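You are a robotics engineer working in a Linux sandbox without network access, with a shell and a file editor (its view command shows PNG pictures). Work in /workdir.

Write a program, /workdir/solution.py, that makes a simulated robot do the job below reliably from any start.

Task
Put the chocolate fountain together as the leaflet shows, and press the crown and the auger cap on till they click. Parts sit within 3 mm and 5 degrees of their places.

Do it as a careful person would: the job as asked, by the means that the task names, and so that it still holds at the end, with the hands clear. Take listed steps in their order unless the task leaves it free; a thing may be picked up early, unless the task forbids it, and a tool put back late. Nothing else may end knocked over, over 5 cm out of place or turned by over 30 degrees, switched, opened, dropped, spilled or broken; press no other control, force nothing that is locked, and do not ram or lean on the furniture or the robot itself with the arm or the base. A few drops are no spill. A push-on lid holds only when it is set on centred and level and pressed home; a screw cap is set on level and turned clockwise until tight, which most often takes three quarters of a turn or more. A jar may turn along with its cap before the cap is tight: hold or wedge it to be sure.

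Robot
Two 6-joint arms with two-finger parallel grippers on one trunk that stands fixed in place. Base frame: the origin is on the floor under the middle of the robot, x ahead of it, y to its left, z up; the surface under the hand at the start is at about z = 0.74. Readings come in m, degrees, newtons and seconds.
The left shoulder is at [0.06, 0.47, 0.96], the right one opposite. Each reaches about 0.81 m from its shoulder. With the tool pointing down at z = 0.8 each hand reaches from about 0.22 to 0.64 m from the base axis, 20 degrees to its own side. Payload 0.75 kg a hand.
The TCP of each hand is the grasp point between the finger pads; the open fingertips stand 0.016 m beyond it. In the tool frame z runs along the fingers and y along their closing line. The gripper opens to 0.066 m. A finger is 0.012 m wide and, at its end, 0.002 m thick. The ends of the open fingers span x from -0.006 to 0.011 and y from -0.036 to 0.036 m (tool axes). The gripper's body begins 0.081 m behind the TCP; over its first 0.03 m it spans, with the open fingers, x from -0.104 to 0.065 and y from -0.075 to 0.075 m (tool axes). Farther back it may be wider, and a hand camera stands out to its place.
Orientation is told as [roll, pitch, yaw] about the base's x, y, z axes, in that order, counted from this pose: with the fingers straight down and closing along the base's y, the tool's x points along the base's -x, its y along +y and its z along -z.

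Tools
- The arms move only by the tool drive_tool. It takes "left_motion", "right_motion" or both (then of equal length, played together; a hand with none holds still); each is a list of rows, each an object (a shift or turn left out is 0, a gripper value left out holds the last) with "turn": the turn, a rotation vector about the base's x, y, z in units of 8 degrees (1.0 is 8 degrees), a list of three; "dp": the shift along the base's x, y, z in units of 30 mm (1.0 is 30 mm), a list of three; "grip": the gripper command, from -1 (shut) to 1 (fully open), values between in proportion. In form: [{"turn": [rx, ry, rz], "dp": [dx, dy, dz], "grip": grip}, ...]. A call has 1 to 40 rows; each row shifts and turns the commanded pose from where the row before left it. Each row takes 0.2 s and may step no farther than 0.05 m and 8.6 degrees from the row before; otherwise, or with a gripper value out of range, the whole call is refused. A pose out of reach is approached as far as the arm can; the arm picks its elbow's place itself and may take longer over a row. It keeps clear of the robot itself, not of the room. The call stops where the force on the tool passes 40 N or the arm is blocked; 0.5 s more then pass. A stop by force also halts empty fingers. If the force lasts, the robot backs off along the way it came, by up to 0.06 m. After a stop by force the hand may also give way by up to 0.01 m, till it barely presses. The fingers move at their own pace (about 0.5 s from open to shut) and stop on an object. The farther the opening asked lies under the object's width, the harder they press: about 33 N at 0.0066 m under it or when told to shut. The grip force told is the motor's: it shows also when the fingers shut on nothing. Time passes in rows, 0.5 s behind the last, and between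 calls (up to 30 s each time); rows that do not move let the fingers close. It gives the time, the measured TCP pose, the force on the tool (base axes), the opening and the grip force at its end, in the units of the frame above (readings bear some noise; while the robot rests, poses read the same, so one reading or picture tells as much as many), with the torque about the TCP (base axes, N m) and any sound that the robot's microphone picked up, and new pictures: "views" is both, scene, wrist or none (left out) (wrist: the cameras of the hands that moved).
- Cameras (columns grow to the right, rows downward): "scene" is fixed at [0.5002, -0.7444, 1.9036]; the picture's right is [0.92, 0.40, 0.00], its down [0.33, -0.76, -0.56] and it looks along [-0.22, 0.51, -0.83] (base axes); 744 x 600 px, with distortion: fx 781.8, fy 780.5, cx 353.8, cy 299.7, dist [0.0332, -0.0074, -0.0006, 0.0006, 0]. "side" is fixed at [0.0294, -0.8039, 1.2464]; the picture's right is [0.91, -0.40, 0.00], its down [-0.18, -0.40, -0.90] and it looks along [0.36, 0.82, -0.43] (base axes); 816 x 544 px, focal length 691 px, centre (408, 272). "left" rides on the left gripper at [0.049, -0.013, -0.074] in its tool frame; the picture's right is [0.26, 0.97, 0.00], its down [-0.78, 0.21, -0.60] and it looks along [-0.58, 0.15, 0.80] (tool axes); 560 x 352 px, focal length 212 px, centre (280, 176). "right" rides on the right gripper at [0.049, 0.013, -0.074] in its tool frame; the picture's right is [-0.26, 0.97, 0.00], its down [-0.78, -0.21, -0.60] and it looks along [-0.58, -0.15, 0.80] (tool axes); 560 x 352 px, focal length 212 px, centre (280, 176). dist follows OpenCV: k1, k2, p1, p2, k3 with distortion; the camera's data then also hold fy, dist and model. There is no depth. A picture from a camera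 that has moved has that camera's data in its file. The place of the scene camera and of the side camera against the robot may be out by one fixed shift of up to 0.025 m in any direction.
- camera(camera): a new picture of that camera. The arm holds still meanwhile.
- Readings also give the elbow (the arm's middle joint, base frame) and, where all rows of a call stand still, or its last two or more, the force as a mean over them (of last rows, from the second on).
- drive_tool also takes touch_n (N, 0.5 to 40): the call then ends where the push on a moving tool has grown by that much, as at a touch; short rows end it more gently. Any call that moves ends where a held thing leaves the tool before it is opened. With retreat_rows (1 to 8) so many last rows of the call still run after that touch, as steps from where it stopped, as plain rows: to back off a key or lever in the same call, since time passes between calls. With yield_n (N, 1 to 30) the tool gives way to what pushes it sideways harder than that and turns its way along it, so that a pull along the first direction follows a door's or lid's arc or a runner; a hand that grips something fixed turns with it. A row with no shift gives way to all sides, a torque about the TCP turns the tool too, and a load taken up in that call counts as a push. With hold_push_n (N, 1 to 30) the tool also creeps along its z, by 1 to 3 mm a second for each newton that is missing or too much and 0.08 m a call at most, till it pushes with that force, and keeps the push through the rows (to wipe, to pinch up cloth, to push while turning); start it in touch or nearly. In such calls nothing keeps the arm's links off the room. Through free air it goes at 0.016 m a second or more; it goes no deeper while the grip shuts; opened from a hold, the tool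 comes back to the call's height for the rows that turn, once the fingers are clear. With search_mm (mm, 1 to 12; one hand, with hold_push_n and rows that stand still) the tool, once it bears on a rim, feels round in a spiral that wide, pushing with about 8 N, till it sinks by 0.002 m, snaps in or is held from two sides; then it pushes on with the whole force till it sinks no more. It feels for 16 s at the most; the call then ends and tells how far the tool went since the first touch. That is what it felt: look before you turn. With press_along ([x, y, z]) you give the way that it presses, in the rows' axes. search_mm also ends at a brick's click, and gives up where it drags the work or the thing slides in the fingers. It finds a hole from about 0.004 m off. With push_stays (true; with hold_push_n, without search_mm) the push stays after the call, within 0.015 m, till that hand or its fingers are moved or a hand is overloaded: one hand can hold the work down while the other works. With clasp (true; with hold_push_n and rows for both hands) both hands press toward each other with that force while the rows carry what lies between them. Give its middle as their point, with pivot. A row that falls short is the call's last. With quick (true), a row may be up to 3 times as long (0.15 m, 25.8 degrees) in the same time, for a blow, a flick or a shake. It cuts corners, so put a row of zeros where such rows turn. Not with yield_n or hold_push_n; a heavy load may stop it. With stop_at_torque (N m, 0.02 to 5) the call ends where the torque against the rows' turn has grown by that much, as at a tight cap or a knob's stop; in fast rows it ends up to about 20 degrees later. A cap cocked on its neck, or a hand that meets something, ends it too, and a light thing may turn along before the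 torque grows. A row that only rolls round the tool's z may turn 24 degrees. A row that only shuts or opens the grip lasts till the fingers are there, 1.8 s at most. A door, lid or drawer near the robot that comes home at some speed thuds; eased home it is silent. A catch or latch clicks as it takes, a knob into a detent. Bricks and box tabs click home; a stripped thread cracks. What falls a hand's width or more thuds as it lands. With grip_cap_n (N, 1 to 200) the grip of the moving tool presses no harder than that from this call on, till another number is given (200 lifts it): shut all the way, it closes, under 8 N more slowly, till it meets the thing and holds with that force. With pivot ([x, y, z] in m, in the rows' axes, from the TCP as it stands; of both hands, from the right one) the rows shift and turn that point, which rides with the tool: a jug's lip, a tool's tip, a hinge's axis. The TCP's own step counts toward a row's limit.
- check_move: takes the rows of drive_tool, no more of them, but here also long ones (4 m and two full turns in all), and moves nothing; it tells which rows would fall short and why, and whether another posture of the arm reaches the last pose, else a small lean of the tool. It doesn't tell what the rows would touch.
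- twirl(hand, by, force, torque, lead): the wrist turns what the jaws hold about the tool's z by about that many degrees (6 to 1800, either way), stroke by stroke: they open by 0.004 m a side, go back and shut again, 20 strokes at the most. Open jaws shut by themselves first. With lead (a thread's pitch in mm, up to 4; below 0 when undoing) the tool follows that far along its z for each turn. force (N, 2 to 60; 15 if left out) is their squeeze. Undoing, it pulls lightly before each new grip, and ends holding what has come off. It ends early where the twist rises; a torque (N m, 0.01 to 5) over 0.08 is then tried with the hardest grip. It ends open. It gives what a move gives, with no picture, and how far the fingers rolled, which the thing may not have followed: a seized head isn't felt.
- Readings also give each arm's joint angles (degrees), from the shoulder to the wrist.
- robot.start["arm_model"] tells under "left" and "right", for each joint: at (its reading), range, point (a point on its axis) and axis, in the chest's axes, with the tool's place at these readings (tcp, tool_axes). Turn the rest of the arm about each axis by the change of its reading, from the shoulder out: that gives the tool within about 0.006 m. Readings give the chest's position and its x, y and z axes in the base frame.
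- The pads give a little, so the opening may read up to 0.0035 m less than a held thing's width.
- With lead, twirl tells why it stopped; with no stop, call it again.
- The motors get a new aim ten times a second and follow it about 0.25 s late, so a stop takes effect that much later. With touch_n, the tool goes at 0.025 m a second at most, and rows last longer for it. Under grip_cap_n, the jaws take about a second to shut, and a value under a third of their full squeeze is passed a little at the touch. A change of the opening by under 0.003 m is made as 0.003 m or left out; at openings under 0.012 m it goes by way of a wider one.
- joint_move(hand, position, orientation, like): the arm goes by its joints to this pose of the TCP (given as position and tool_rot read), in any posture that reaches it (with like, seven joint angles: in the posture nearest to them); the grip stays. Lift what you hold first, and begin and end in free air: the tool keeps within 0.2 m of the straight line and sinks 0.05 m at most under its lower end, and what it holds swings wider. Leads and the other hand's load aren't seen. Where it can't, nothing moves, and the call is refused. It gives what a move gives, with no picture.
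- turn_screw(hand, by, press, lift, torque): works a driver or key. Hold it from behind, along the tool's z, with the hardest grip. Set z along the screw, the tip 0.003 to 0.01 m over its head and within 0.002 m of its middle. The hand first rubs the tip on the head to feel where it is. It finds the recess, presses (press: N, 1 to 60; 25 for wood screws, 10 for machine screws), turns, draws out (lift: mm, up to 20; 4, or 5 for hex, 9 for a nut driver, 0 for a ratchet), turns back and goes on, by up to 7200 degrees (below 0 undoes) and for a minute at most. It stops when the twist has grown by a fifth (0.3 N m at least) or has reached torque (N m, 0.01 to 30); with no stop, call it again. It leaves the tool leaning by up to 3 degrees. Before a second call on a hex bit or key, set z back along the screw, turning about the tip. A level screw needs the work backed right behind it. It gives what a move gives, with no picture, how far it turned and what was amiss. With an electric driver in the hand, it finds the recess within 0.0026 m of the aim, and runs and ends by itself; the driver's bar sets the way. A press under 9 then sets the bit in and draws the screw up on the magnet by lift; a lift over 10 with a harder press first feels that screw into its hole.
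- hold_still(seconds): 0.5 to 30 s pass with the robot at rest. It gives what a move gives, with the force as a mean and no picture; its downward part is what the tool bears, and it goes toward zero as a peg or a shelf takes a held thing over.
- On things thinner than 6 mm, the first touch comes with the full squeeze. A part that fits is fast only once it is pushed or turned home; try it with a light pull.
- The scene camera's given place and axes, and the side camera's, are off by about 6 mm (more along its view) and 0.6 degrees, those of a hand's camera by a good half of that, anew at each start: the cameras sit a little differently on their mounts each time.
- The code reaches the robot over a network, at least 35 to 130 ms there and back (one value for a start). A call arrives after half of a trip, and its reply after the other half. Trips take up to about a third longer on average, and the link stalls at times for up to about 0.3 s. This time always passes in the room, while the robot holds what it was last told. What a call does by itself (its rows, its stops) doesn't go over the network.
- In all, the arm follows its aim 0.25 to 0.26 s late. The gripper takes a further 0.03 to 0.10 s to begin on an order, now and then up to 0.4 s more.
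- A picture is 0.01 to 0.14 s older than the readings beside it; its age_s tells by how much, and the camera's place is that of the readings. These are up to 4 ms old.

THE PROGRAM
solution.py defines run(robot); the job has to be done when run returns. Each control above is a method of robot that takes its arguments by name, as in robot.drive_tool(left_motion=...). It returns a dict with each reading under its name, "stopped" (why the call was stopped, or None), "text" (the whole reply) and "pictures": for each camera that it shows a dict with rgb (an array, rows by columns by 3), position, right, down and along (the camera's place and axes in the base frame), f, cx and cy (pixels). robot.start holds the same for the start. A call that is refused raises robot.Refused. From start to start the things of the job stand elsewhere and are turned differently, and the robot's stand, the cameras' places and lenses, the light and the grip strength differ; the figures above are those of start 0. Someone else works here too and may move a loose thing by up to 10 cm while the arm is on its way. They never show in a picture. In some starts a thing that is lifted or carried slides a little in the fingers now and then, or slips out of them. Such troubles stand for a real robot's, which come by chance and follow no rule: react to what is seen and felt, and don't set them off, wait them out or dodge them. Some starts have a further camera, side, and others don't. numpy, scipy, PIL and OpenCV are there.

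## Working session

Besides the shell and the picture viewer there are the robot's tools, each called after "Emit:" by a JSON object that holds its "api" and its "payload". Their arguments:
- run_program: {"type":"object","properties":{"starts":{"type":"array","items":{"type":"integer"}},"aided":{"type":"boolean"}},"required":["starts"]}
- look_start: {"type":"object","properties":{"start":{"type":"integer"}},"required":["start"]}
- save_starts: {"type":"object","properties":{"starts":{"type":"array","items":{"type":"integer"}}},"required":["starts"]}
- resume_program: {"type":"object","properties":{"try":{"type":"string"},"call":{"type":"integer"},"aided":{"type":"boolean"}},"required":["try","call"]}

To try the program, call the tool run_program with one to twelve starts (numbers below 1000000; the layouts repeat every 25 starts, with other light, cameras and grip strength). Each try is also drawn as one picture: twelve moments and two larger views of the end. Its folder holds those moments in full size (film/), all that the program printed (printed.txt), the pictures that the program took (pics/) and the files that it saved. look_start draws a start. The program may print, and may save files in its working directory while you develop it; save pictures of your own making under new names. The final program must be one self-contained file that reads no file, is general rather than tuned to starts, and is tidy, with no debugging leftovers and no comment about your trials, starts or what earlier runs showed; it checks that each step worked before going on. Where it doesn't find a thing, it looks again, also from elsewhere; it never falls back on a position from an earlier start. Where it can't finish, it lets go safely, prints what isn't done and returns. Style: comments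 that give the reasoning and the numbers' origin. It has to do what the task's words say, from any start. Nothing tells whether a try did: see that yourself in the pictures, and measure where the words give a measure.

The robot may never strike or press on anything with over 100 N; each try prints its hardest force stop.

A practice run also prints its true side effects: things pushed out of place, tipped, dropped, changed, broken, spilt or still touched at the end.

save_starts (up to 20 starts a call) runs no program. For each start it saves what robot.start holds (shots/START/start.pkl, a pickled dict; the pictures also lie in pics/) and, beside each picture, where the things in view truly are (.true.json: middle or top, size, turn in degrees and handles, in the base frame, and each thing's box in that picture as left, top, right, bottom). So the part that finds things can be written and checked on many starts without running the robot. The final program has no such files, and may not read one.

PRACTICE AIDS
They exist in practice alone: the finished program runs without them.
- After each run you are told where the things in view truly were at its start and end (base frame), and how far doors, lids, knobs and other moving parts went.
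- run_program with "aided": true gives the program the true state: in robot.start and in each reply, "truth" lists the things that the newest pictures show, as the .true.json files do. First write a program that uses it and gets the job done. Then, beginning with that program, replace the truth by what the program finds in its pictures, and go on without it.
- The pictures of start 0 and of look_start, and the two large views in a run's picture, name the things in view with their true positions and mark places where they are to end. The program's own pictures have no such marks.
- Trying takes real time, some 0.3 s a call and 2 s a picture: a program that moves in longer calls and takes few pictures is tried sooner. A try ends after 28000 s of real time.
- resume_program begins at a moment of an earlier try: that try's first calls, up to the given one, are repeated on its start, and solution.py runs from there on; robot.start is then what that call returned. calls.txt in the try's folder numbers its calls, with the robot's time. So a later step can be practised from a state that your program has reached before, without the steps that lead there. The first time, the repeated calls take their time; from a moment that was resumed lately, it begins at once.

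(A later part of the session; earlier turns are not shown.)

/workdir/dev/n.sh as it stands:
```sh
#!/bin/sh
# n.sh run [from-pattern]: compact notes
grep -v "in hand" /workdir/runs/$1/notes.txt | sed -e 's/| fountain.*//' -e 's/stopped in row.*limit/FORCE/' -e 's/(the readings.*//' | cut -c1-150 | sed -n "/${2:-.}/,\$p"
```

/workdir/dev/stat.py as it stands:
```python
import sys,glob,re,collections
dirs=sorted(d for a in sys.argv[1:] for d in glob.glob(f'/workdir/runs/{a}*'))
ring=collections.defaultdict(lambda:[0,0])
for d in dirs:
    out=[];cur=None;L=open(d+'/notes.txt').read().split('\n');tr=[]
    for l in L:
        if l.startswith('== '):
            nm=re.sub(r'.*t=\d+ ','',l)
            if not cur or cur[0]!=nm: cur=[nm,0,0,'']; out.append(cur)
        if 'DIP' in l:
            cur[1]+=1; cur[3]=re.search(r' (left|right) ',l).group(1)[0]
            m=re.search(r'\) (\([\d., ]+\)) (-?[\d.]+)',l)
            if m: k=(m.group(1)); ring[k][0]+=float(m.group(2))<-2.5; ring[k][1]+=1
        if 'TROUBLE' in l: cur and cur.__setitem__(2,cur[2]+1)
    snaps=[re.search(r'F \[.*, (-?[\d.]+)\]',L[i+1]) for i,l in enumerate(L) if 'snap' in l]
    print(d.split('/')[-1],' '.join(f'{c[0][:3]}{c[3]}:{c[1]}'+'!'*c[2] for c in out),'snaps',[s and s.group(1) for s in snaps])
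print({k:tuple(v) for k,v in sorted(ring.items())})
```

Emit:
{"api": "run_program", "payload": {"starts": [100,101,102,103,104,105,106,107,108,109,110,111], "aided": true}}

```text
start 100: the program ran to its end; ended at 774 s after 508 calls; force stops 0; side effects: none; picture: runs/029_start100/film.png
truly, at the start (base frame, m): fountain base middle [0.361, 0.009, 0.791], turned -85.0 degrees; auger bearing middle [0.425, 0.183, 0.744], turned -55.0 degrees; fountain auger middle [0.359, 0.187, 0.829], turned -58.0 degrees; fountain tower middle [0.26, 0.336, 0.824], turned -78.0 degrees; large tier middle [0.405, -0.159, 0.755], turned -95.0 degrees; tier spacer middle [0.275, 0.191, 0.746], turned -179.0 degrees; medium tier middle [0.299, -0.335, 0.755], turned 154.0 degrees; tier spacer middle [0.301, -0.122, 0.746], turned -16.0 degrees; small tier middle [0.367, 0.342, 0.755], turned -112.0 degrees; fountain crown middle [0.426, -0.359, 0.751], turned 56.0 degrees; auger cap middle [0.405, -0.273, 0.75], turned -161.0 degrees; leaflet middle [0.576, 0.215, 0.873], turned 90.0 degrees; leaflet middle [0.584, -0.21, 0.873], turned -90.0 degrees
truly, at the end (base frame, m): fountain base middle [0.361, 0.009, 0.791], turned -85.0 degrees; fountain auger middle [0.361, 0.01, 0.915], turned -87.0 degrees; fountain tower middle [0.361, 0.01, 0.89], turned -176.0 degrees; large tier middle [0.361, 0.009, 0.861], turned -86.0 degrees; tier spacer middle [0.362, 0.01, 0.924], turned -136.0 degrees; medium tier middle [0.361, 0.01, 0.903], turned -158.0 degrees; tier spacer middle [0.361, 0.01, 0.882], turned -20.0 degrees; small tier middle [0.361, 0.01, 0.945], turned -140.0 degrees; fountain crown middle [0.361, 0.01, 0.975], turned 95.0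 degrees; auger cap middle [0.361, 0.01, 1.002], turned -132.0 degrees; carousel post middle [0.464, -0.501, 0.819], turned -90.0 degrees; carousel spindle middle [0.464, -0.57, 0.832], turned -90.0 degrees; carousel candle middle [0.516, -0.501, 0.778], turned -90.0 degrees; carousel post middle [0.464, -0.639, 0.819], turned -90.0 degrees; carousel candle middle [0.516, -0.547, 0.778], turned -90.0 degrees; parts block middle [0.49, -0.57, 0.75], turned 90.0 degrees
Step 6: the medium tier is not where it was.

start 101: the program ran to its end; ended at 718 s after 483 calls; force stops 0; side effects: none; picture: runs/029_start101/film.png
truly, at the start (base frame, m): fountain base middle [0.459, -0.06, 0.791], turned -92.0 degrees; auger bearing middle [0.338, -0.167, 0.744], turned 102.0 degrees; fountain auger middle [0.5, 0.133, 0.829], turned -60.0 degrees; fountain tower middle [0.38, 0.084, 0.824], turned 166.0 degrees; large tier middle [0.495, -0.235, 0.755], turned -90.0 degrees; tier spacer middle [0.426, 0.183, 0.746], turned 27.0 degrees; medium tier middle [0.367, -0.309, 0.755], turned 68.0 degrees; tier spacer middle [0.338, -0.433, 0.746], turned -22.0 degrees; small tier middle [0.346, 0.279, 0.755], turned -115.0 degrees; fountain crown middle [0.506, -0.394, 0.751], turned -172.0 degrees; auger cap middle [0.329, 0.118, 0.75], turned -90.0 degrees; leaflet middle [0.676, 0.165, 0.873], turned 90.0 degrees
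truly, at the end (base frame, m): fountain base middle [0.459, -0.059, 0.791], turned -91.0 degrees; auger bearing middle [0.458, -0.059, 0.822], turned 96.0 degrees; fountain auger middle [0.459, -0.059, 0.915], turned -71.0 degrees; fountain tower middle [0.459, -0.059, 0.89], turned 151.0 degrees; large tier middle [0.459, -0.059, 0.861], turned -72.0 degrees; tier spacer middle [0.459, -0.059, 0.882], turned -18.0 degrees; medium tier middle [0.46, -0.06, 0.903], turned 87.0 degrees; tier spacer middle [0.459, -0.059, 0.924], turned 15.0 degrees; small tier middle [0.46, -0.059, 0.945], turned -135.0 degrees; fountain crown middle [0.459, -0.059, 0.975], turned -136.0 degrees; auger cap middle [0.459, -0.059, 1.002], turned -117.0 degrees; carousel post middle [0.564, -0.551, 0.819], turned -90.0 degrees; carousel spindle middle [0.564, -0.62, 0.832], turned -90.0 degrees

start 102: the program ran to its end; ended at 672 s after 443 calls; force stops 0; side effects: none; picture: runs/029_start102/film.png
truly, at the start (base frame, m): fountain base middle [0.385, 0.0, 0.791], turned -90.0 degrees; auger bearing middle [0.43, 0.258, 0.744], turned 86.0 degrees; fountain auger middle [0.388, 0.139, 0.829], turned -92.0 degrees; fountain tower middle [0.357, 0.376, 0.824], turned 171.0 degrees; large tier middle [0.409, -0.182, 0.755], turned -87.0 degrees; tier spacer middle [0.259, -0.042, 0.746], turned -67.0 degrees; medium tier middle [0.264, -0.262, 0.755], turned -112.0 degrees; tier spacer middle [0.253, -0.14, 0.746], turned -48.0 degrees; small tier middle [0.303, 0.203, 0.755], turned 14.0 degrees; fountain crown middle [0.432, -0.315, 0.751], turned 41.0 degrees; auger cap middle [0.331, -0.413, 0.75], turned 176.0 degrees; leaflet middle [0.595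, -0.22, 0.873], turned -90.0 degrees; leaflet middle [0.576, 0.215, 0.873], turned 90.0 degrees; carousel post middle [0.464, -0.501, 0.819], turned -90.0 degrees; carousel candle middle [0.516, -0.501, 0.778], turned -90.0 degrees; carousel spindle middle [0.464, -0.57, 0.832], turned -90.0 degrees
truly, at the end (base frame, m): fountain base middle [0.385, 0.0, 0.791], turned -90.0 degrees; auger bearing middle [0.385, 0.0, 0.822], turned 30.0 degrees; fountain auger middle [0.385, -0.001, 0.915], turned -97.0 degrees; fountain tower middle [0.386, 0.0, 0.89], turned 134.0 degrees; large tier middle [0.386, -0.001, 0.861], turned -77.0 degrees; tier spacer middle [0.386, 0.0, 0.924], turned -105.0 degrees; medium tier middle [0.385, 0.0, 0.903], turned -150.0 degrees; tier spacer middle [0.386, 0.0, 0.882], turned -97.0 degrees; small tier middle [0.386, 0.0, 0.945], turned 8.0 degrees; fountain crown middle [0.386, 0.0, 0.975], turned 70.0 degrees; auger cap middle [0.385, -0.001, 1.002], turned -142.0 degrees; carousel post middle [0.464, -0.501, 0.819], turned -90.0 degrees; carousel spindle middle [0.464, -0.57, 0.832], turned -90.0 degrees; carousel candle middle [0.516, -0.501, 0.778], turned -90.0 degrees; carousel candle middle [0.516, -0.547, 0.778], turned -90.0 degrees; parts block middle [0.49, -0.57, 0.75], turned 90.0 degrees

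start 103: the program ran to its end; ended at 734 s after 486 calls; force stops 0; side effects: none; picture: runs/029_start103/film.png
truly, at the start (base frame, m): fountain base middle [0.435, 0.0, 0.791], turned -90.0 degrees; auger bearing middle [0.478, 0.26, 0.744], turned -87.0 degrees; fountain auger middle [0.493, 0.135, 0.829], turned -78.0 degrees; fountain tower middle [0.305, 0.316, 0.824], turned 138.0 degrees; large tier middle [0.451, -0.173, 0.755], turned -82.0 degrees; tier spacer middle [0.456, 0.342, 0.746], turned 97.0 degrees; medium tier middle [0.313, -0.224, 0.755], turned -69.0 degrees; tier spacer middle [0.31, -0.122, 0.746], turned 108.0 degrees; small tier middle [0.372, 0.153, 0.755], turned -1.0 degrees; fountain crown middle [0.454, -0.346, 0.751], turned -66.0 degrees; auger cap middle [0.285, 0.055, 0.75], turned -86.0 degrees; leaflet middle [0.626, 0.215, 0.873], turned 90.0 degrees
truly, at the end (base frame, m): fountain base middle [0.435, 0.0, 0.791], turned -90.0 degrees; auger bearing middle [0.435, -0.001, 0.822], turned -158.0 degrees; fountain auger middle [0.435, -0.001, 0.915], turned -108.0 degrees; fountain tower middle [0.436, 0.0, 0.89], turned 73.0 degrees; large tier middle [0.436, 0.0, 0.861], turned -68.0 degrees; tier spacer middle [0.436, -0.001, 0.882], turned 59.0 degrees; medium tier middle [0.436, 0.0, 0.903], turned -45.0 degrees; tier spacer middle [0.436, 0.0, 0.924], turned 106.0 degrees; small tier middle [0.436, -0.001, 0.945], turned -8.0 degrees; fountain crown middle [0.436, 0.0, 0.975], turned -31.0 degrees; auger cap middle [0.435, -0.001, 1.002], turned -101.0 degrees; carousel post middle [0.514, -0.501, 0.819], turned -90.0 degrees; carousel spindle middle [0.514, -0.57, 0.832],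 turned -90.0 degrees; carousel post middle [0.514, -0.639, 0.819], turned -90.0 degrees; carousel candle middle [0.566, -0.501, 0.778], turned -90.0 degrees; carousel candle middle [0.566, -0.547, 0.778], turned -90.0 degrees
Step 6: the medium tier is not where it was.

start 104: the program ran to its end; ended at 864 s after 567 calls; force stops 0; side effects: none; picture: runs/029_start104/film.png
truly, at the start (base frame, m): fountain base middle [0.444, 0.043, 0.791], turned -88.0 degrees; auger bearing middle [0.544, 0.274, 0.744], turned -146.0 degrees; fountain auger middle [0.47, 0.159, 0.829], turned -74.0 degrees; fountain tower middle [0.462, 0.356, 0.824], turned 4.0 degrees; large tier middle [0.453, -0.115, 0.755], turned -88.0 degrees; tier spacer middle [0.345, 0.222, 0.746], turned 69.0 degrees; medium tier middle [0.386, -0.254, 0.755], turned -56.0 degrees; tier spacer middle [0.543, -0.345, 0.746], turned -120.0 degrees; small tier middle [0.458, 0.266, 0.755], turned 105.0 degrees; fountain crown middle [0.515, -0.238, 0.751], turned 89.0 degrees; auger cap middle [0.319, -0.142, 0.75], turned -177.0 degrees
truly, at the end (base frame, m): fountain base middle [0.444, 0.043, 0.791], turned -88.0 degrees; fountain auger middle [0.445, 0.043, 0.915], turned -99.0 degrees; fountain tower middle [0.445, 0.043, 0.89], turned -31.0 degrees; large tier middle [0.445, 0.044, 0.861], turned -85.0 degrees; tier spacer middle [0.444, 0.043, 0.882], turned 61.0 degrees; medium tier middle [0.445, 0.043, 0.903], turned -35.0 degrees; tier spacer middle [0.444, 0.043, 0.924], turned -55.0 degrees; small tier middle [0.444, 0.043, 0.945], turned 86.0 degrees; fountain crown middle [0.445, 0.043, 0.975], turned 130.0 degrees; auger cap middle [0.445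, 0.043, 1.002], turned 178.0 degrees; carousel post middle [0.564, -0.451, 0.819], turned -90.0 degrees; carousel spindle middle [0.564, -0.52, 0.832], turned -90.0 degrees; carousel post middle [0.564, -0.589, 0.819], turned -90.0 degrees
Step 3: the left hand has no free way.

start 105: the program ran to its end; ended at 973 s after 605 calls; force stops 0; side effects: none; picture: runs/029_start105/film.png
truly, at the start (base frame, m): fountain base middle [0.379, -0.145, 0.791], turned -91.0 degrees; auger bearing middle [0.413, 0.025, 0.744], turned -139.0 degrees; fountain auger middle [0.323, -0.026, 0.829], turned -96.0 degrees; fountain tower middle [0.425, 0.179, 0.824], turned -175.0 degrees; large tier middle [0.386, -0.339, 0.755], turned -96.0 degrees; tier spacer middle [0.312, 0.239, 0.746], turned -29.0 degrees; medium tier middle [0.28, -0.516, 0.755], turned -7.0 degrees; tier spacer middle [0.242, -0.406, 0.746], turned -168.0 degrees; small tier middle [0.307, 0.127, 0.755], turned 154.0 degrees; fountain crown middle [0.433, -0.497, 0.751], turned -8.0 degrees; auger cap middle [0.234, -0.018, 0.75], turned 173.0 degrees; leaflet middle [0.588, -0.376, 0.873], turned -89.0 degrees; leaflet middle [0.576, 0.065, 0.873], turned 90.0 degrees; carousel post middle [0.464, -0.651, 0.819], turned -90.0 degrees; carousel candle middle [0.516, -0.651, 0.778], turned -90.0 degrees; carousel spindle middle [0.464, -0.72, 0.832], turned -90.0 degrees
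truly, at the end (base frame, m): fountain base middle [0.379, -0.145, 0.791], turned -91.0 degrees; auger bearing middle [0.38, -0.145, 0.822], turned -87.0 degrees; fountain auger middle [0.379, -0.145, 0.915], turned -112.0 degrees; fountain tower middle [0.38, -0.145, 0.89], turned 162.0 degrees; large tier middle [0.38, -0.145, 0.861], turned -71.0 degrees; tier spacer middle [0.38, -0.145, 0.924], turned -22.0 degrees; medium tier middle [0.379, -0.145, 0.903], turned 140.0 degrees; tier spacer middle [0.38, -0.145, 0.882], turned -18.0 degrees; small tier middle [0.38, -0.145, 0.945], turned 132.0 degrees; fountain crown middle [0.38, -0.145, 0.975], turned 44.0 degrees; auger cap middle [0.379, -0.145, 1.002], turned 92.0 degrees; leaflet middle [0.588, -0.376, 0.873], turned -89.0 degrees; carousel post middle [0.464, -0.651, 0.819], turned -90.0 degrees; carousel spindle middle [0.464, -0.72, 0.832], turned -90.0 degrees; carousel candle middle [0.516, -0.651, 0.778], turned -90.0 degrees
Step 6: the right hand has no free way.
Step 6: the right hand has no free way.

start 106: the program ran to its end; ended at 694 s after 487 calls; force stops 0; side effects: none; picture: runs/029_start106/film.png
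truly, at the start (base frame, m): fountain base middle [0.383, -0.043, 0.791], turned -90.0 degrees; auger bearing middle [0.22, -0.059, 0.744], turned -132.0 degrees; fountain auger middle [0.404, 0.125, 0.829], turned -128.0 degrees; fountain tower middle [0.414, 0.268, 0.824], turned 62.0 degrees; large tier middle [0.427, -0.198, 0.755], turned -88.0 degrees; tier spacer middle [0.342, 0.145, 0.746], turned -100.0 degrees; medium tier middle [0.286, -0.241, 0.755], turned -73.0 degrees; tier spacer middle [0.306, -0.464, 0.746], turned 64.0 degrees; small tier middle [0.327, 0.3, 0.755], turned -6.0 degrees; fountain crown middle [0.441, -0.433, 0.751], turned -131.0 degrees; auger cap middle [0.275, -0.071, 0.75], turned 9.0 degrees; leaflet middle [0.576, 0.165, 0.873], turned 90.0 degrees; leaflet middle [0.613, -0.289, 0.873], turned -90.0 degrees; carousel post middle [0.464, -0.551, 0.819], turned -90.0 degrees
truly, at the end (base frame, m): fountain base middle [0.383, -0.043, 0.791], turned -90.0 degrees; auger bearing middle [0.383, -0.043, 0.822], turned 113.0 degrees; fountain auger middle [0.383, -0.043, 0.915], turned -156.0 degrees; fountain tower middle [0.383, -0.043, 0.89], turned 35.0 degrees; large tier middle [0.383, -0.042, 0.861], turned -75.0 degrees; tier spacer middle [0.383, -0.043, 0.882], turned -108.0 degrees; medium tier middle [0.383, -0.043, 0.903], turned -109.0 degrees; tier spacer middle [0.384, -0.043, 0.924], turned 115.0 degrees; small tier middle [0.383, -0.044, 0.945], turned -32.0 degrees; fountain crown middle [0.383, -0.043, 0.975], turned -84.0 degrees; auger cap middle [0.383, -0.043, 1.002], turned -2.0 degrees; carousel post middle [0.464, -0.551, 0.819], turned -90.0 degrees; carousel spindle middle [0.464, -0.62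, 0.832], turned -90.0 degrees; carousel candle middle [0.516, -0.551, 0.778], turned -90.0 degrees; carousel candle middle [0.516, -0.597, 0.778], turned -90.0 degrees; carousel post middle [0.464, -0.689, 0.819], turned -90.0 degrees

start 107: the program ran to its end; ended at 717 s after 485 calls; force stops 0; side effects: none; picture: runs/029_start107/film.png
truly, at the start (base frame, m): fountain base middle [0.43, 0.03, 0.791], turned -88.0 degrees; auger bearing middle [0.337, 0.331, 0.744], turned -35.0 degrees; fountain auger middle [0.413, 0.214, 0.829], turned -95.0 degrees; fountain tower middle [0.407, 0.306, 0.824], turned 100.0 degrees; large tier middle [0.462, -0.137, 0.755], turned -94.0 degrees; tier spacer middle [0.312, 0.167, 0.746], turned 88.0 degrees; medium tier middle [0.359, -0.273, 0.755], turned 154.0 degrees; tier spacer middle [0.282, -0.101, 0.746], turned -163.0 degrees; small tier middle [0.453, 0.422, 0.755], turned 122.0 degrees; fountain crown middle [0.376, -0.379, 0.751], turned 78.0 degrees; auger cap middle [0.273, 0.107, 0.75], turned 106.0 degrees; leaflet middle [0.657, -0.196, 0.873], turned -91.0 degrees; leaflet middle [0.626, 0.265, 0.873], turned 90.0 degrees; carousel post middle [0.514, -0.451, 0.819], turned -90.0 degrees
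truly, at the end (base frame, m): fountain base middle [0.43, 0.03, 0.791], turned -88.0 degrees; auger bearing middle [0.43, 0.03, 0.822], turned -60.0 degrees; fountain auger middle [0.43, 0.03, 0.915], turned -134.0 degrees; fountain tower middle [0.43, 0.03, 0.89], turned 76.0 degrees; large tier middle [0.43, 0.031, 0.861], turned -80.0 degrees; tier spacer middle [0.43, 0.031, 0.882], turned 92.0 degrees; medium tier middle [0.43, 0.03, 0.903], turned 173.0 degrees; tier spacer middle [0.43, 0.03, 0.924], turned 160.0 degrees; small tier middle [0.43, 0.03, 0.945], turned 79.0 degrees; fountain crown middle [0.43, 0.03, 0.975], turned 121.0 degrees; auger cap middle [0.43, 0.03, 1.002], turned 150.0 degrees; carousel post middle [0.514, -0.451, 0.819], turned -90.0 degrees; carousel spindle middle [0.514, -0.52, 0.832], turned -90.0 degrees; carousel post middle [0.514, -0.589, 0.819], turned -90.0 degrees; carousel candle middle [0.566, -0.451, 0.778], turned -90.0 degrees; carousel candle middle [0.566, -0.497, 0.778], turned -90.0 degrees

start 108: the program ran to its end; ended at 741 s after 473 calls; force stops 0; side effects: none; picture: runs/029_start108/film.png
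truly, at the start (base frame, m): fountain base middle [0.435, 0.05, 0.791], turned -90.0 degrees; auger bearing middle [0.308, 0.082, 0.744], turned 163.0 degrees; fountain auger middle [0.414, 0.169, 0.829], turned -68.0 degrees; fountain tower middle [0.348, 0.42, 0.824], turned -10.0 degrees; large tier middle [0.459, -0.118, 0.755], turned -82.0 degrees; tier spacer middle [0.441, 0.288, 0.746], turned -103.0 degrees; medium tier middle [0.33, -0.23, 0.755], turned -90.0 degrees; tier spacer middle [0.3, -0.137, 0.746], turned 72.0 degrees; small tier middle [0.432, 0.415, 0.755], turned -4.0 degrees; fountain crown middle [0.493, -0.292, 0.751], turned 153.0 degrees; auger cap middle [0.336, -0.325, 0.75], turned 85.0 degrees; leaflet middle [0.626, 0.265, 0.873], turned 90.0 degrees; leaflet middle [0.655, -0.173, 0.873], turned -86.0 degrees; carousel post middle [0.514, -0.451, 0.819], turned -90.0 degrees
truly, at the end (base frame, m): fountain base middle [0.435, 0.05, 0.791], turned -90.0 degrees; auger bearing middle [0.436, 0.05, 0.822], turned 167.0 degrees; fountain auger middle [0.435, 0.049, 0.915], turned -75.0 degrees; fountain tower middle [0.435, 0.049, 0.89], turned -93.0 degrees; large tier middle [0.435, 0.05, 0.861], turned -68.0 degrees; tier spacer middle [0.436, 0.049, 0.882], turned -125.0 degrees; medium tier middle [0.436, 0.05, 0.903], turned -77.0 degrees; tier spacer middle [0.435, 0.05, 0.924], turned 93.0 degrees; small tier middle [0.436, 0.049, 0.945], turned -47.0 degrees; fountain crown middle [0.435, 0.049, 0.975], turned -173.0 degrees; auger cap middle [0.435, 0.049, 1.002], turned 111.0 degrees; carousel post middle [0.514, -0.451, 0.819], turned -90.0 degrees; carousel spindle middle [0.514, -0.52, 0.832], turned -90.0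 degrees; carousel candle middle [0.566, -0.451, 0.778], turned -90.0 degrees; carousel candle middle [0.566, -0.497, 0.778], turned -90.0 degrees; parts block middle [0.54, -0.52, 0.75], turned 90.0 degrees

start 109: the program ran to its end; ended at 727 s after 463 calls; force stops 0; side effects: none; picture: runs/029_start109/film.png
truly, at the start (base frame, m): fountain base middle [0.385, -0.1, 0.791], turned -90.0 degrees; auger bearing middle [0.252, 0.028, 0.744], turned -106.0 degrees; fountain auger middle [0.344, 0.073, 0.829], turned -112.0 degrees; fountain tower middle [0.29, 0.208, 0.824], turned -98.0 degrees; large tier middle [0.394, -0.28, 0.755], turned -98.0 degrees; tier spacer middle [0.367, 0.155, 0.746], turned 85.0 degrees; medium tier middle [0.317, -0.451, 0.755], turned 177.0 degrees; tier spacer middle [0.251, -0.287, 0.746], turned -132.0 degrees; small tier middle [0.324, 0.301, 0.755], turned -19.0 degrees; fountain crown middle [0.419, -0.389, 0.751], turned 176.0 degrees; auger cap middle [0.259, -0.119, 0.75], turned 25.0 degrees; leaflet middle [0.576, 0.115, 0.873], turned 90.0 degrees; leaflet middle [0.59, -0.33, 0.873], turned -89.0 degrees; carousel post middle [0.464, -0.601, 0.819], turned -90.0 degrees
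truly, at the end (base frame, m): fountain base middle [0.385, -0.1, 0.791], turned -90.0 degrees; auger bearing middle [0.386, -0.1, 0.822], turned -156.0 degrees; fountain auger middle [0.385, -0.1, 0.915], turned -128.0 degrees; fountain tower middle [0.386, -0.1, 0.89], turned -106.0 degrees; large tier middle [0.386, -0.099, 0.861], turned -80.0 degrees; tier spacer middle [0.386, -0.099, 0.882], turned 71.0 degrees; medium tier middle [0.387, -0.1, 0.903], turned -134.0 degrees; tier spacer middle [0.386, -0.1, 0.924], turned 173.0 degrees; small tier middle [0.386, -0.1, 0.945], turned -3.0 degrees; fountain crown middle [0.386, -0.1, 0.975], turned -149.0 degrees; auger cap middle [0.385, -0.1, 1.002], turned 107.0 degrees; carousel post middle [0.464, -0.601, 0.819], turned -90.0 degrees; leaflet middle [0.59, -0.33, 0.873], turned -89.0 degrees; carousel spindle middle [0.464, -0.67, 0.832], turned -90.0 degrees; carousel candle middle [0.516, -0.601, 0.778], turned -90.0 degrees

start 110: the program ran to its end; ended at 730 s after 505 calls; force stops 0; side effects: none; picture: runs/029_start110/film.png
truly, at the start (base frame, m): fountain base middle [0.426, 0.053, 0.791], turned -95.0 degrees; auger bearing middle [0.296, -0.032, 0.744], turned 51.0 degrees; fountain auger middle [0.425, 0.21, 0.829], turned -123.0 degrees; fountain tower middle [0.459, 0.402, 0.824], turned 123.0 degrees; large tier middle [0.413, -0.152, 0.755], turned -114.0 degrees; tier spacer middle [0.285, 0.419, 0.746], turned -18.0 degrees; medium tier middle [0.326, -0.317, 0.755], turned 3.0 degrees; tier spacer middle [0.46, -0.294, 0.746], turned -27.0 degrees; small tier middle [0.344, 0.332, 0.755], turned -18.0 degrees; fountain crown middle [0.428,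 -0.37, 0.751], turned -7.0 degrees; auger cap middle [0.287, -0.086, 0.75], turned 78.0 degrees; leaflet middle [0.634, -0.16, 0.873], turned -90.0 degrees; carousel post middle [0.514, -0.451, 0.819], turned -90.0 degrees; leaflet middle [0.626, 0.265, 0.873], turned 90.0 degrees
truly, at the end (base frame, m): fountain base middle [0.426, 0.053, 0.791], turned -95.0 degrees; auger bearing middle [0.427, 0.053, 0.822], turned 61.0 degrees; fountain auger middle [0.426, 0.053, 0.915], turned -135.0 degrees; fountain tower middle [0.427, 0.053, 0.89], turned 85.0 degrees; large tier middle [0.427, 0.054, 0.861], turned -101.0 degrees; tier spacer middle [0.427, 0.054, 0.924], turned -53.0 degrees; medium tier middle [0.427, 0.054, 0.903], turned 27.0 degrees; tier spacer middle [0.426, 0.053, 0.882], turned -23.0 degrees; small tier middle [0.427, 0.053, 0.945], turned -47.0 degrees; fountain crown middle [0.427, 0.053, 0.975], turned 27.0 degrees; auger cap middle [0.426, 0.053, 1.002], turned 102.0 degrees; carousel post middle [0.514, -0.451, 0.819], turned -90.0 degrees; carousel spindle middle [0.514, -0.52, 0.832], turned -90.0 degrees; carousel post middle [0.514, -0.589, 0.819], turned -90.0 degrees; carousel candle middle [0.566, -0.451, 0.778], turned -90.0 degrees; carousel candle middle [0.566, -0.497, 0.778], turned -90.0 degrees
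Step 9: the crown is not where it was.

start 111: the program ran to its end; ended at 790 s after 545 calls; force stops 1, the hardest at 40 N; side effects: none; picture: runs/029_start111/film.png
truly, at the start (base frame, m): fountain base middle [0.485, 0.05, 0.791], turned -90.0 degrees; auger bearing middle [0.327, 0.2, 0.744], turned 16.0 degrees; fountain auger middle [0.495, 0.202, 0.829], turned -115.0 degrees; fountain tower middle [0.44, 0.274, 0.824], turned -114.0 degrees; large tier middle [0.497, -0.174, 0.755], turned -87.0 degrees; tier spacer middle [0.328, -0.014, 0.746], turned 12.0 degrees; medium tier middle [0.389, -0.363, 0.755], turned -117.0 degrees; tier spacer middle [0.394, -0.123, 0.746], turned 145.0 degrees; small tier middle [0.374, 0.364, 0.755], turned 101.0 degrees; fountain crown middle [0.516, -0.349, 0.751], turned -118.0 degrees; auger cap middle [0.365, 0.124, 0.75], turned -159.0 degrees; leaflet middle [0.697, -0.19, 0.873], turned -95.0 degrees; leaflet middle [0.676, 0.265, 0.873], turned 90.0 degrees
truly, at the end (base frame, m): fountain base middle [0.485, 0.05, 0.791], turned -90.0 degrees; auger bearing middle [0.485, 0.05, 0.822], turned 22.0 degrees; fountain auger middle [0.485, 0.05, 0.915], turned 171.0 degrees; fountain tower middle [0.485, 0.049, 0.89], turned -133.0 degrees; large tier middle [0.486, 0.049, 0.861], turned -71.0 degrees; tier spacer middle [0.486, 0.049, 0.924], turned 3.0 degrees; medium tier middle [0.486, 0.05, 0.903], turned -84.0 degrees; tier spacer middle [0.485, 0.05, 0.882], turned 151.0 degrees; small tier middle [0.485, 0.049, 0.945], turned 74.0 degrees; fountain crown middle [0.485, 0.049, 0.975], turned -82.0 degrees; auger cap middle [0.485, 0.05, 1.002], turned -154.0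 degrees; carousel post middle [0.564, -0.451, 0.819], turned -90.0 degrees; carousel spindle middle [0.564, -0.52, 0.832], turned -90.0 degrees; carousel post middle [0.564, -0.589, 0.819], turned -90.0 degrees; carousel candle middle [0.616, -0.451, 0.778], turned -90.0 degrees
Step 1: the left arm was stopped (stopped in row 1 (left hand): the force on the tool passed its limit at 40 N (the readings are from after the stop); the commanded pose is now the measured one).
```

```bash
cd /workdir; python dev/stat.py 029 | cut -c1-160; f(){ echo "#### $1"; sh dev/n.sh 029_start$1 "$2" | cut -c1-130 | head -$3; }; f 104 "call .* tower" 22; f 105 "call .* medium" 36; f 111 . 14; grep -h "lowering gap" runs/029*/notes.txt | awk '{print $3}' | sort -n | head -8 | tr '\n' ' '
```

```text
029_start100 beal:1 augr:1 towl:1 larr:1 spar:1 medr:1! spal:1 smal:1 cror:1 capr:1 snaps ['13.0', '20.0']
029_start101 bear:4 augl:2 towr:1 larr:1 spal:1 medr:1 spar:1 smal:1 cror:1 capr:1 snaps ['14.0', '20.0']
029_start102 beal:1 augl:1 towl:1 larr:1 spar:1 medr:1 spar:1 smal:1 cror:1 capr:1 snaps ['25.0', '24.0']
029_start103 beal:1 augl:1 towl:1 larr:1 spal:1 medr:1! spar:1 smal:1 cror:1 capr:1 snaps ['23.0', '13.0']
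029_start104 beal:1 augl:1 towl:1! larr:1 spal:1 medr:1 spar:1 smal:1 cror:1 capr:1 snaps ['34.0', '16.0']
029_start105 bear:1 augr:1 towl:1 larr:1 spar:1 medr:1!! spal:1 smar:1 cror:1 capr:1 snaps ['21.0', '21.0']
029_start106 bear:4 augl:2 towl:1 larr:1 spal:1 medr:1 spar:1 smal:1 cror:1 capr:1 snaps ['25.0', '17.0']
029_start107 beal:1 augl:2 towl:1 larr:1 spal:1 medr:1 spar:1 smal:1 cror:1 capl:1 snaps ['27.0', '29.0']
029_start108 bear:3 augl:1 towl:1 larr:1 spal:1 medr:1 spal:1 smal:1 cror:1 capr:1 snaps ['20.0', '25.0']
029_start109 bear:1 augr:1 towl:1 larr:1 spal:1 medr:1 spar:1 smal:1 cror:1 capr:1 snaps ['20.0', '21.0']
029_start110 beal:1 augl:1 towl:1 larr:1 spar:1 medr:1 spal:1 smal:1 cror:1! capl:1 snaps ['22.0', '32.0']
029_start111 beal:1! augl:1 towl:1 larr:1 spar:1 medr:1 spar:1 smal:1 cror:1 capl:1 snaps ['22.0', '21.0']
{}
#### 104
== [call 126] t=203 tower
  pick tower left 110.0 [45.0, 0.0, 0.0] room 35.6 at [311.5, 138.2, 740.0]
  hover moved [12.9, -1.8, 0.4] 0.34/163
    settle z 116 x9 [0.3, 0.0, 0.5]
    down z 110 [-0.0, 0.0, 0.2] F [-2.9, 3.3, 3.7]
    lowering gap 5.800000190734863 [31.0, -3.0, 0.0]
    tight route -1000.0
  TROUBLE the left hand has no free way 0.31/53
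-- recover [call 147]
  set down at [324.4, 136.3, 740.0]
    settle z 5 x1 [-0.9, -1.4, -1.0]
    down z -1 [-0.9, -2.0, 2.2] F [0.7, 0.1, 5.0]
  locate True 14 views 0.69/8500 base [448.6, 40.4, 740.0] [('sma', 0.79), ('med', 0.79), ('lar', 0.79), ('cro', 0.76), ('cap', 0.
== [call 193] t=293 tower
  pick tower left 110.0 [45.0, 0.0, 0.0] room 35.6 at [307.2, 145.6, 740.0]
  hover moved [8.6, 1.5, 2.1] 0.21/168
    settle z 117 x9 [1.0, 0.3, 0.2]
    down z 112 [0.9, 0.3, 0.3] F [-3.6, 3.2, 3.5]
    lowering gap 8.0 [45.0, 2.0, 0.0]
  see  [-1.2, 2.2, 274.0] [-0.0, -0.4] true [0.0, 1.0, 272.0] tilt 0 0.77/129 0.81/130 
    settle z 269 x1 [-0.5, -0.7, -0.7]
    settle z 226 x1 [0.3, -0.4, -2.6]
#### 105
== [call 318] t=500 medium tier
  pick medium tier right 26.0 [25.0, 0.0, -90.0] room 29.3 at [270.9, -516.1, 740.0]
  hover moved [-1.5, 2.9, -1.9] 0.32/258
    settle z 31 x1 [0.2, 0.2, 0.0]
    down z 24 [0.7, 0.2, -0.1] F [0.8, 1.2, 4.2]
    lowering gap 8.0 [26.0, 1.0, 0.0]
    tight route -1000.0
  TROUBLE the right hand has no free way 0.76/301
-- recover [call 327]
  set down at [270.0, -400.0, 740.0]
    settle z 5 x1 [1.0, 0.6, 0.4]
    down z -1 [-0.1, 0.9, 0.8] F [0.5, -0.4, 5.7]
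    tight route -1000.0
  TROUBLE the right hand has no free way 0.67/302
-- recover [call 339]
  locate True 14 views 0.70/5312 base [373.3, -145.8, 740.2] [('sma', 0.75), ('cro', 0.68), ('med', 0.67), ('spa', 0.58), ('cap', 
== [call 378] t=594 medium tier
  pick medium tier right 26.0 [25.0, 0.0, 75.0] room 26.1 at [269.2, -398.7, 740.0]
  hover moved [0.4, -1.5, -0.8] 0.69/261
    settle z 32 x1 [1.2, -1.1, -0.5]
    down z 25 [2.5, -0.1, 0.9] F [-3.1, -1.0, 4.6]
    lowering gap 8.0 [25.0, 2.0, 0.0]
  see  [-0.5, 1.4, 271.9] [0.5, 0.0] true [-1.0, 1.0, 272.0] tilt 1 0.72/300 0.47/115 
    settle z 269 x1 [-0.2, 1.0, -0.3]
    settle z 240 x1 [-0.1, -0.2, -1.5]
  see  [-1.3, -1.3, 238.3] [0.4, 0.0] true [-1.0, -1.0, 238.0] tilt 1 0.74/302 0.50/141 
    settle z 236 x1 [-0.2, -0.3, 0.3]
    down z 236 [-1.0, 0.5, -2.5] F [-0.9, 0.3, 0.8]
    down z 231 [0.2, 2.4, 1.6] F [-4.4, -3.9, -1.4]
    down z 227 [0.7, 0.6, -0.4] F [0.9, -0.2, 2.7]
  DIP medium tier right [0, 0] -7.4
    down z 215 [0.3, -0.2, 0.7] F [0.0, 0.3, 3.4]
    down z 204 [0.8, 0.1, 0.4] F [1.0, -0.3, 2.0]
    down z 192 [-0.0, 0.0, -0.3] F [0.5, 0.1, 3.7]
    down z 180 [-0.1, -0.6, 0.1] F [1.1, 1.5, 2.7]
    down z 168 [0.3, -0.5, -0.9] F [0.6, 0.5, 3.6]
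#### 111
-- recover [call 0]
  locate True 14 views 0.65/8410 base [490.2, 46.5, 740.3] [('lar', 0.77), ('med', 0.74), ('spa', 0.72), ('cro', 0.72), ('spa', 0.
  locate True 26 views 0.68/14916 base [487.2, 45.8, 740.0] [('bea', 0.78), ('med', 0.77), ('lar', 0.77), ('spa', 0.76), ('spa', 0
== [call 66] t=90 bearing
  pick bearing left 8.0 [35.0, 0.0, 0.0] room 28.7 at [330.4, 197.6, 740.0]
  hover moved [1.5, -1.4, -1.9] 0.70/80
    settle z 12 x2 [0.9, 0.2, 0.4]
    down z 6 [-1.2, 2.8, 3.9] F [-15.9, 13.7, 28.0]
  !! drive_tool FORCE at 40 N 
  TROUBLE the left arm was stopped (FORCE at 40 N 
-- recover [call 76]
  locate True 14 views 0.68/8757 base [486.9, 45.4, 740.1] [('sma', 0.78), ('bea', 0.77), ('lar', 0.77), ('cro', 0.73), ('cap', 0.
== [call 121] t=168 bearing
  pick bearing left 8.0 [35.0, 0.0, 0.0] room 34.3 at [336.5, 201.8, 740.0]
5.800000190734863 5.800000190734863 5.800000190734863 6.699999809265137 7.0 7.0 7.800000190734863 8.0 
```

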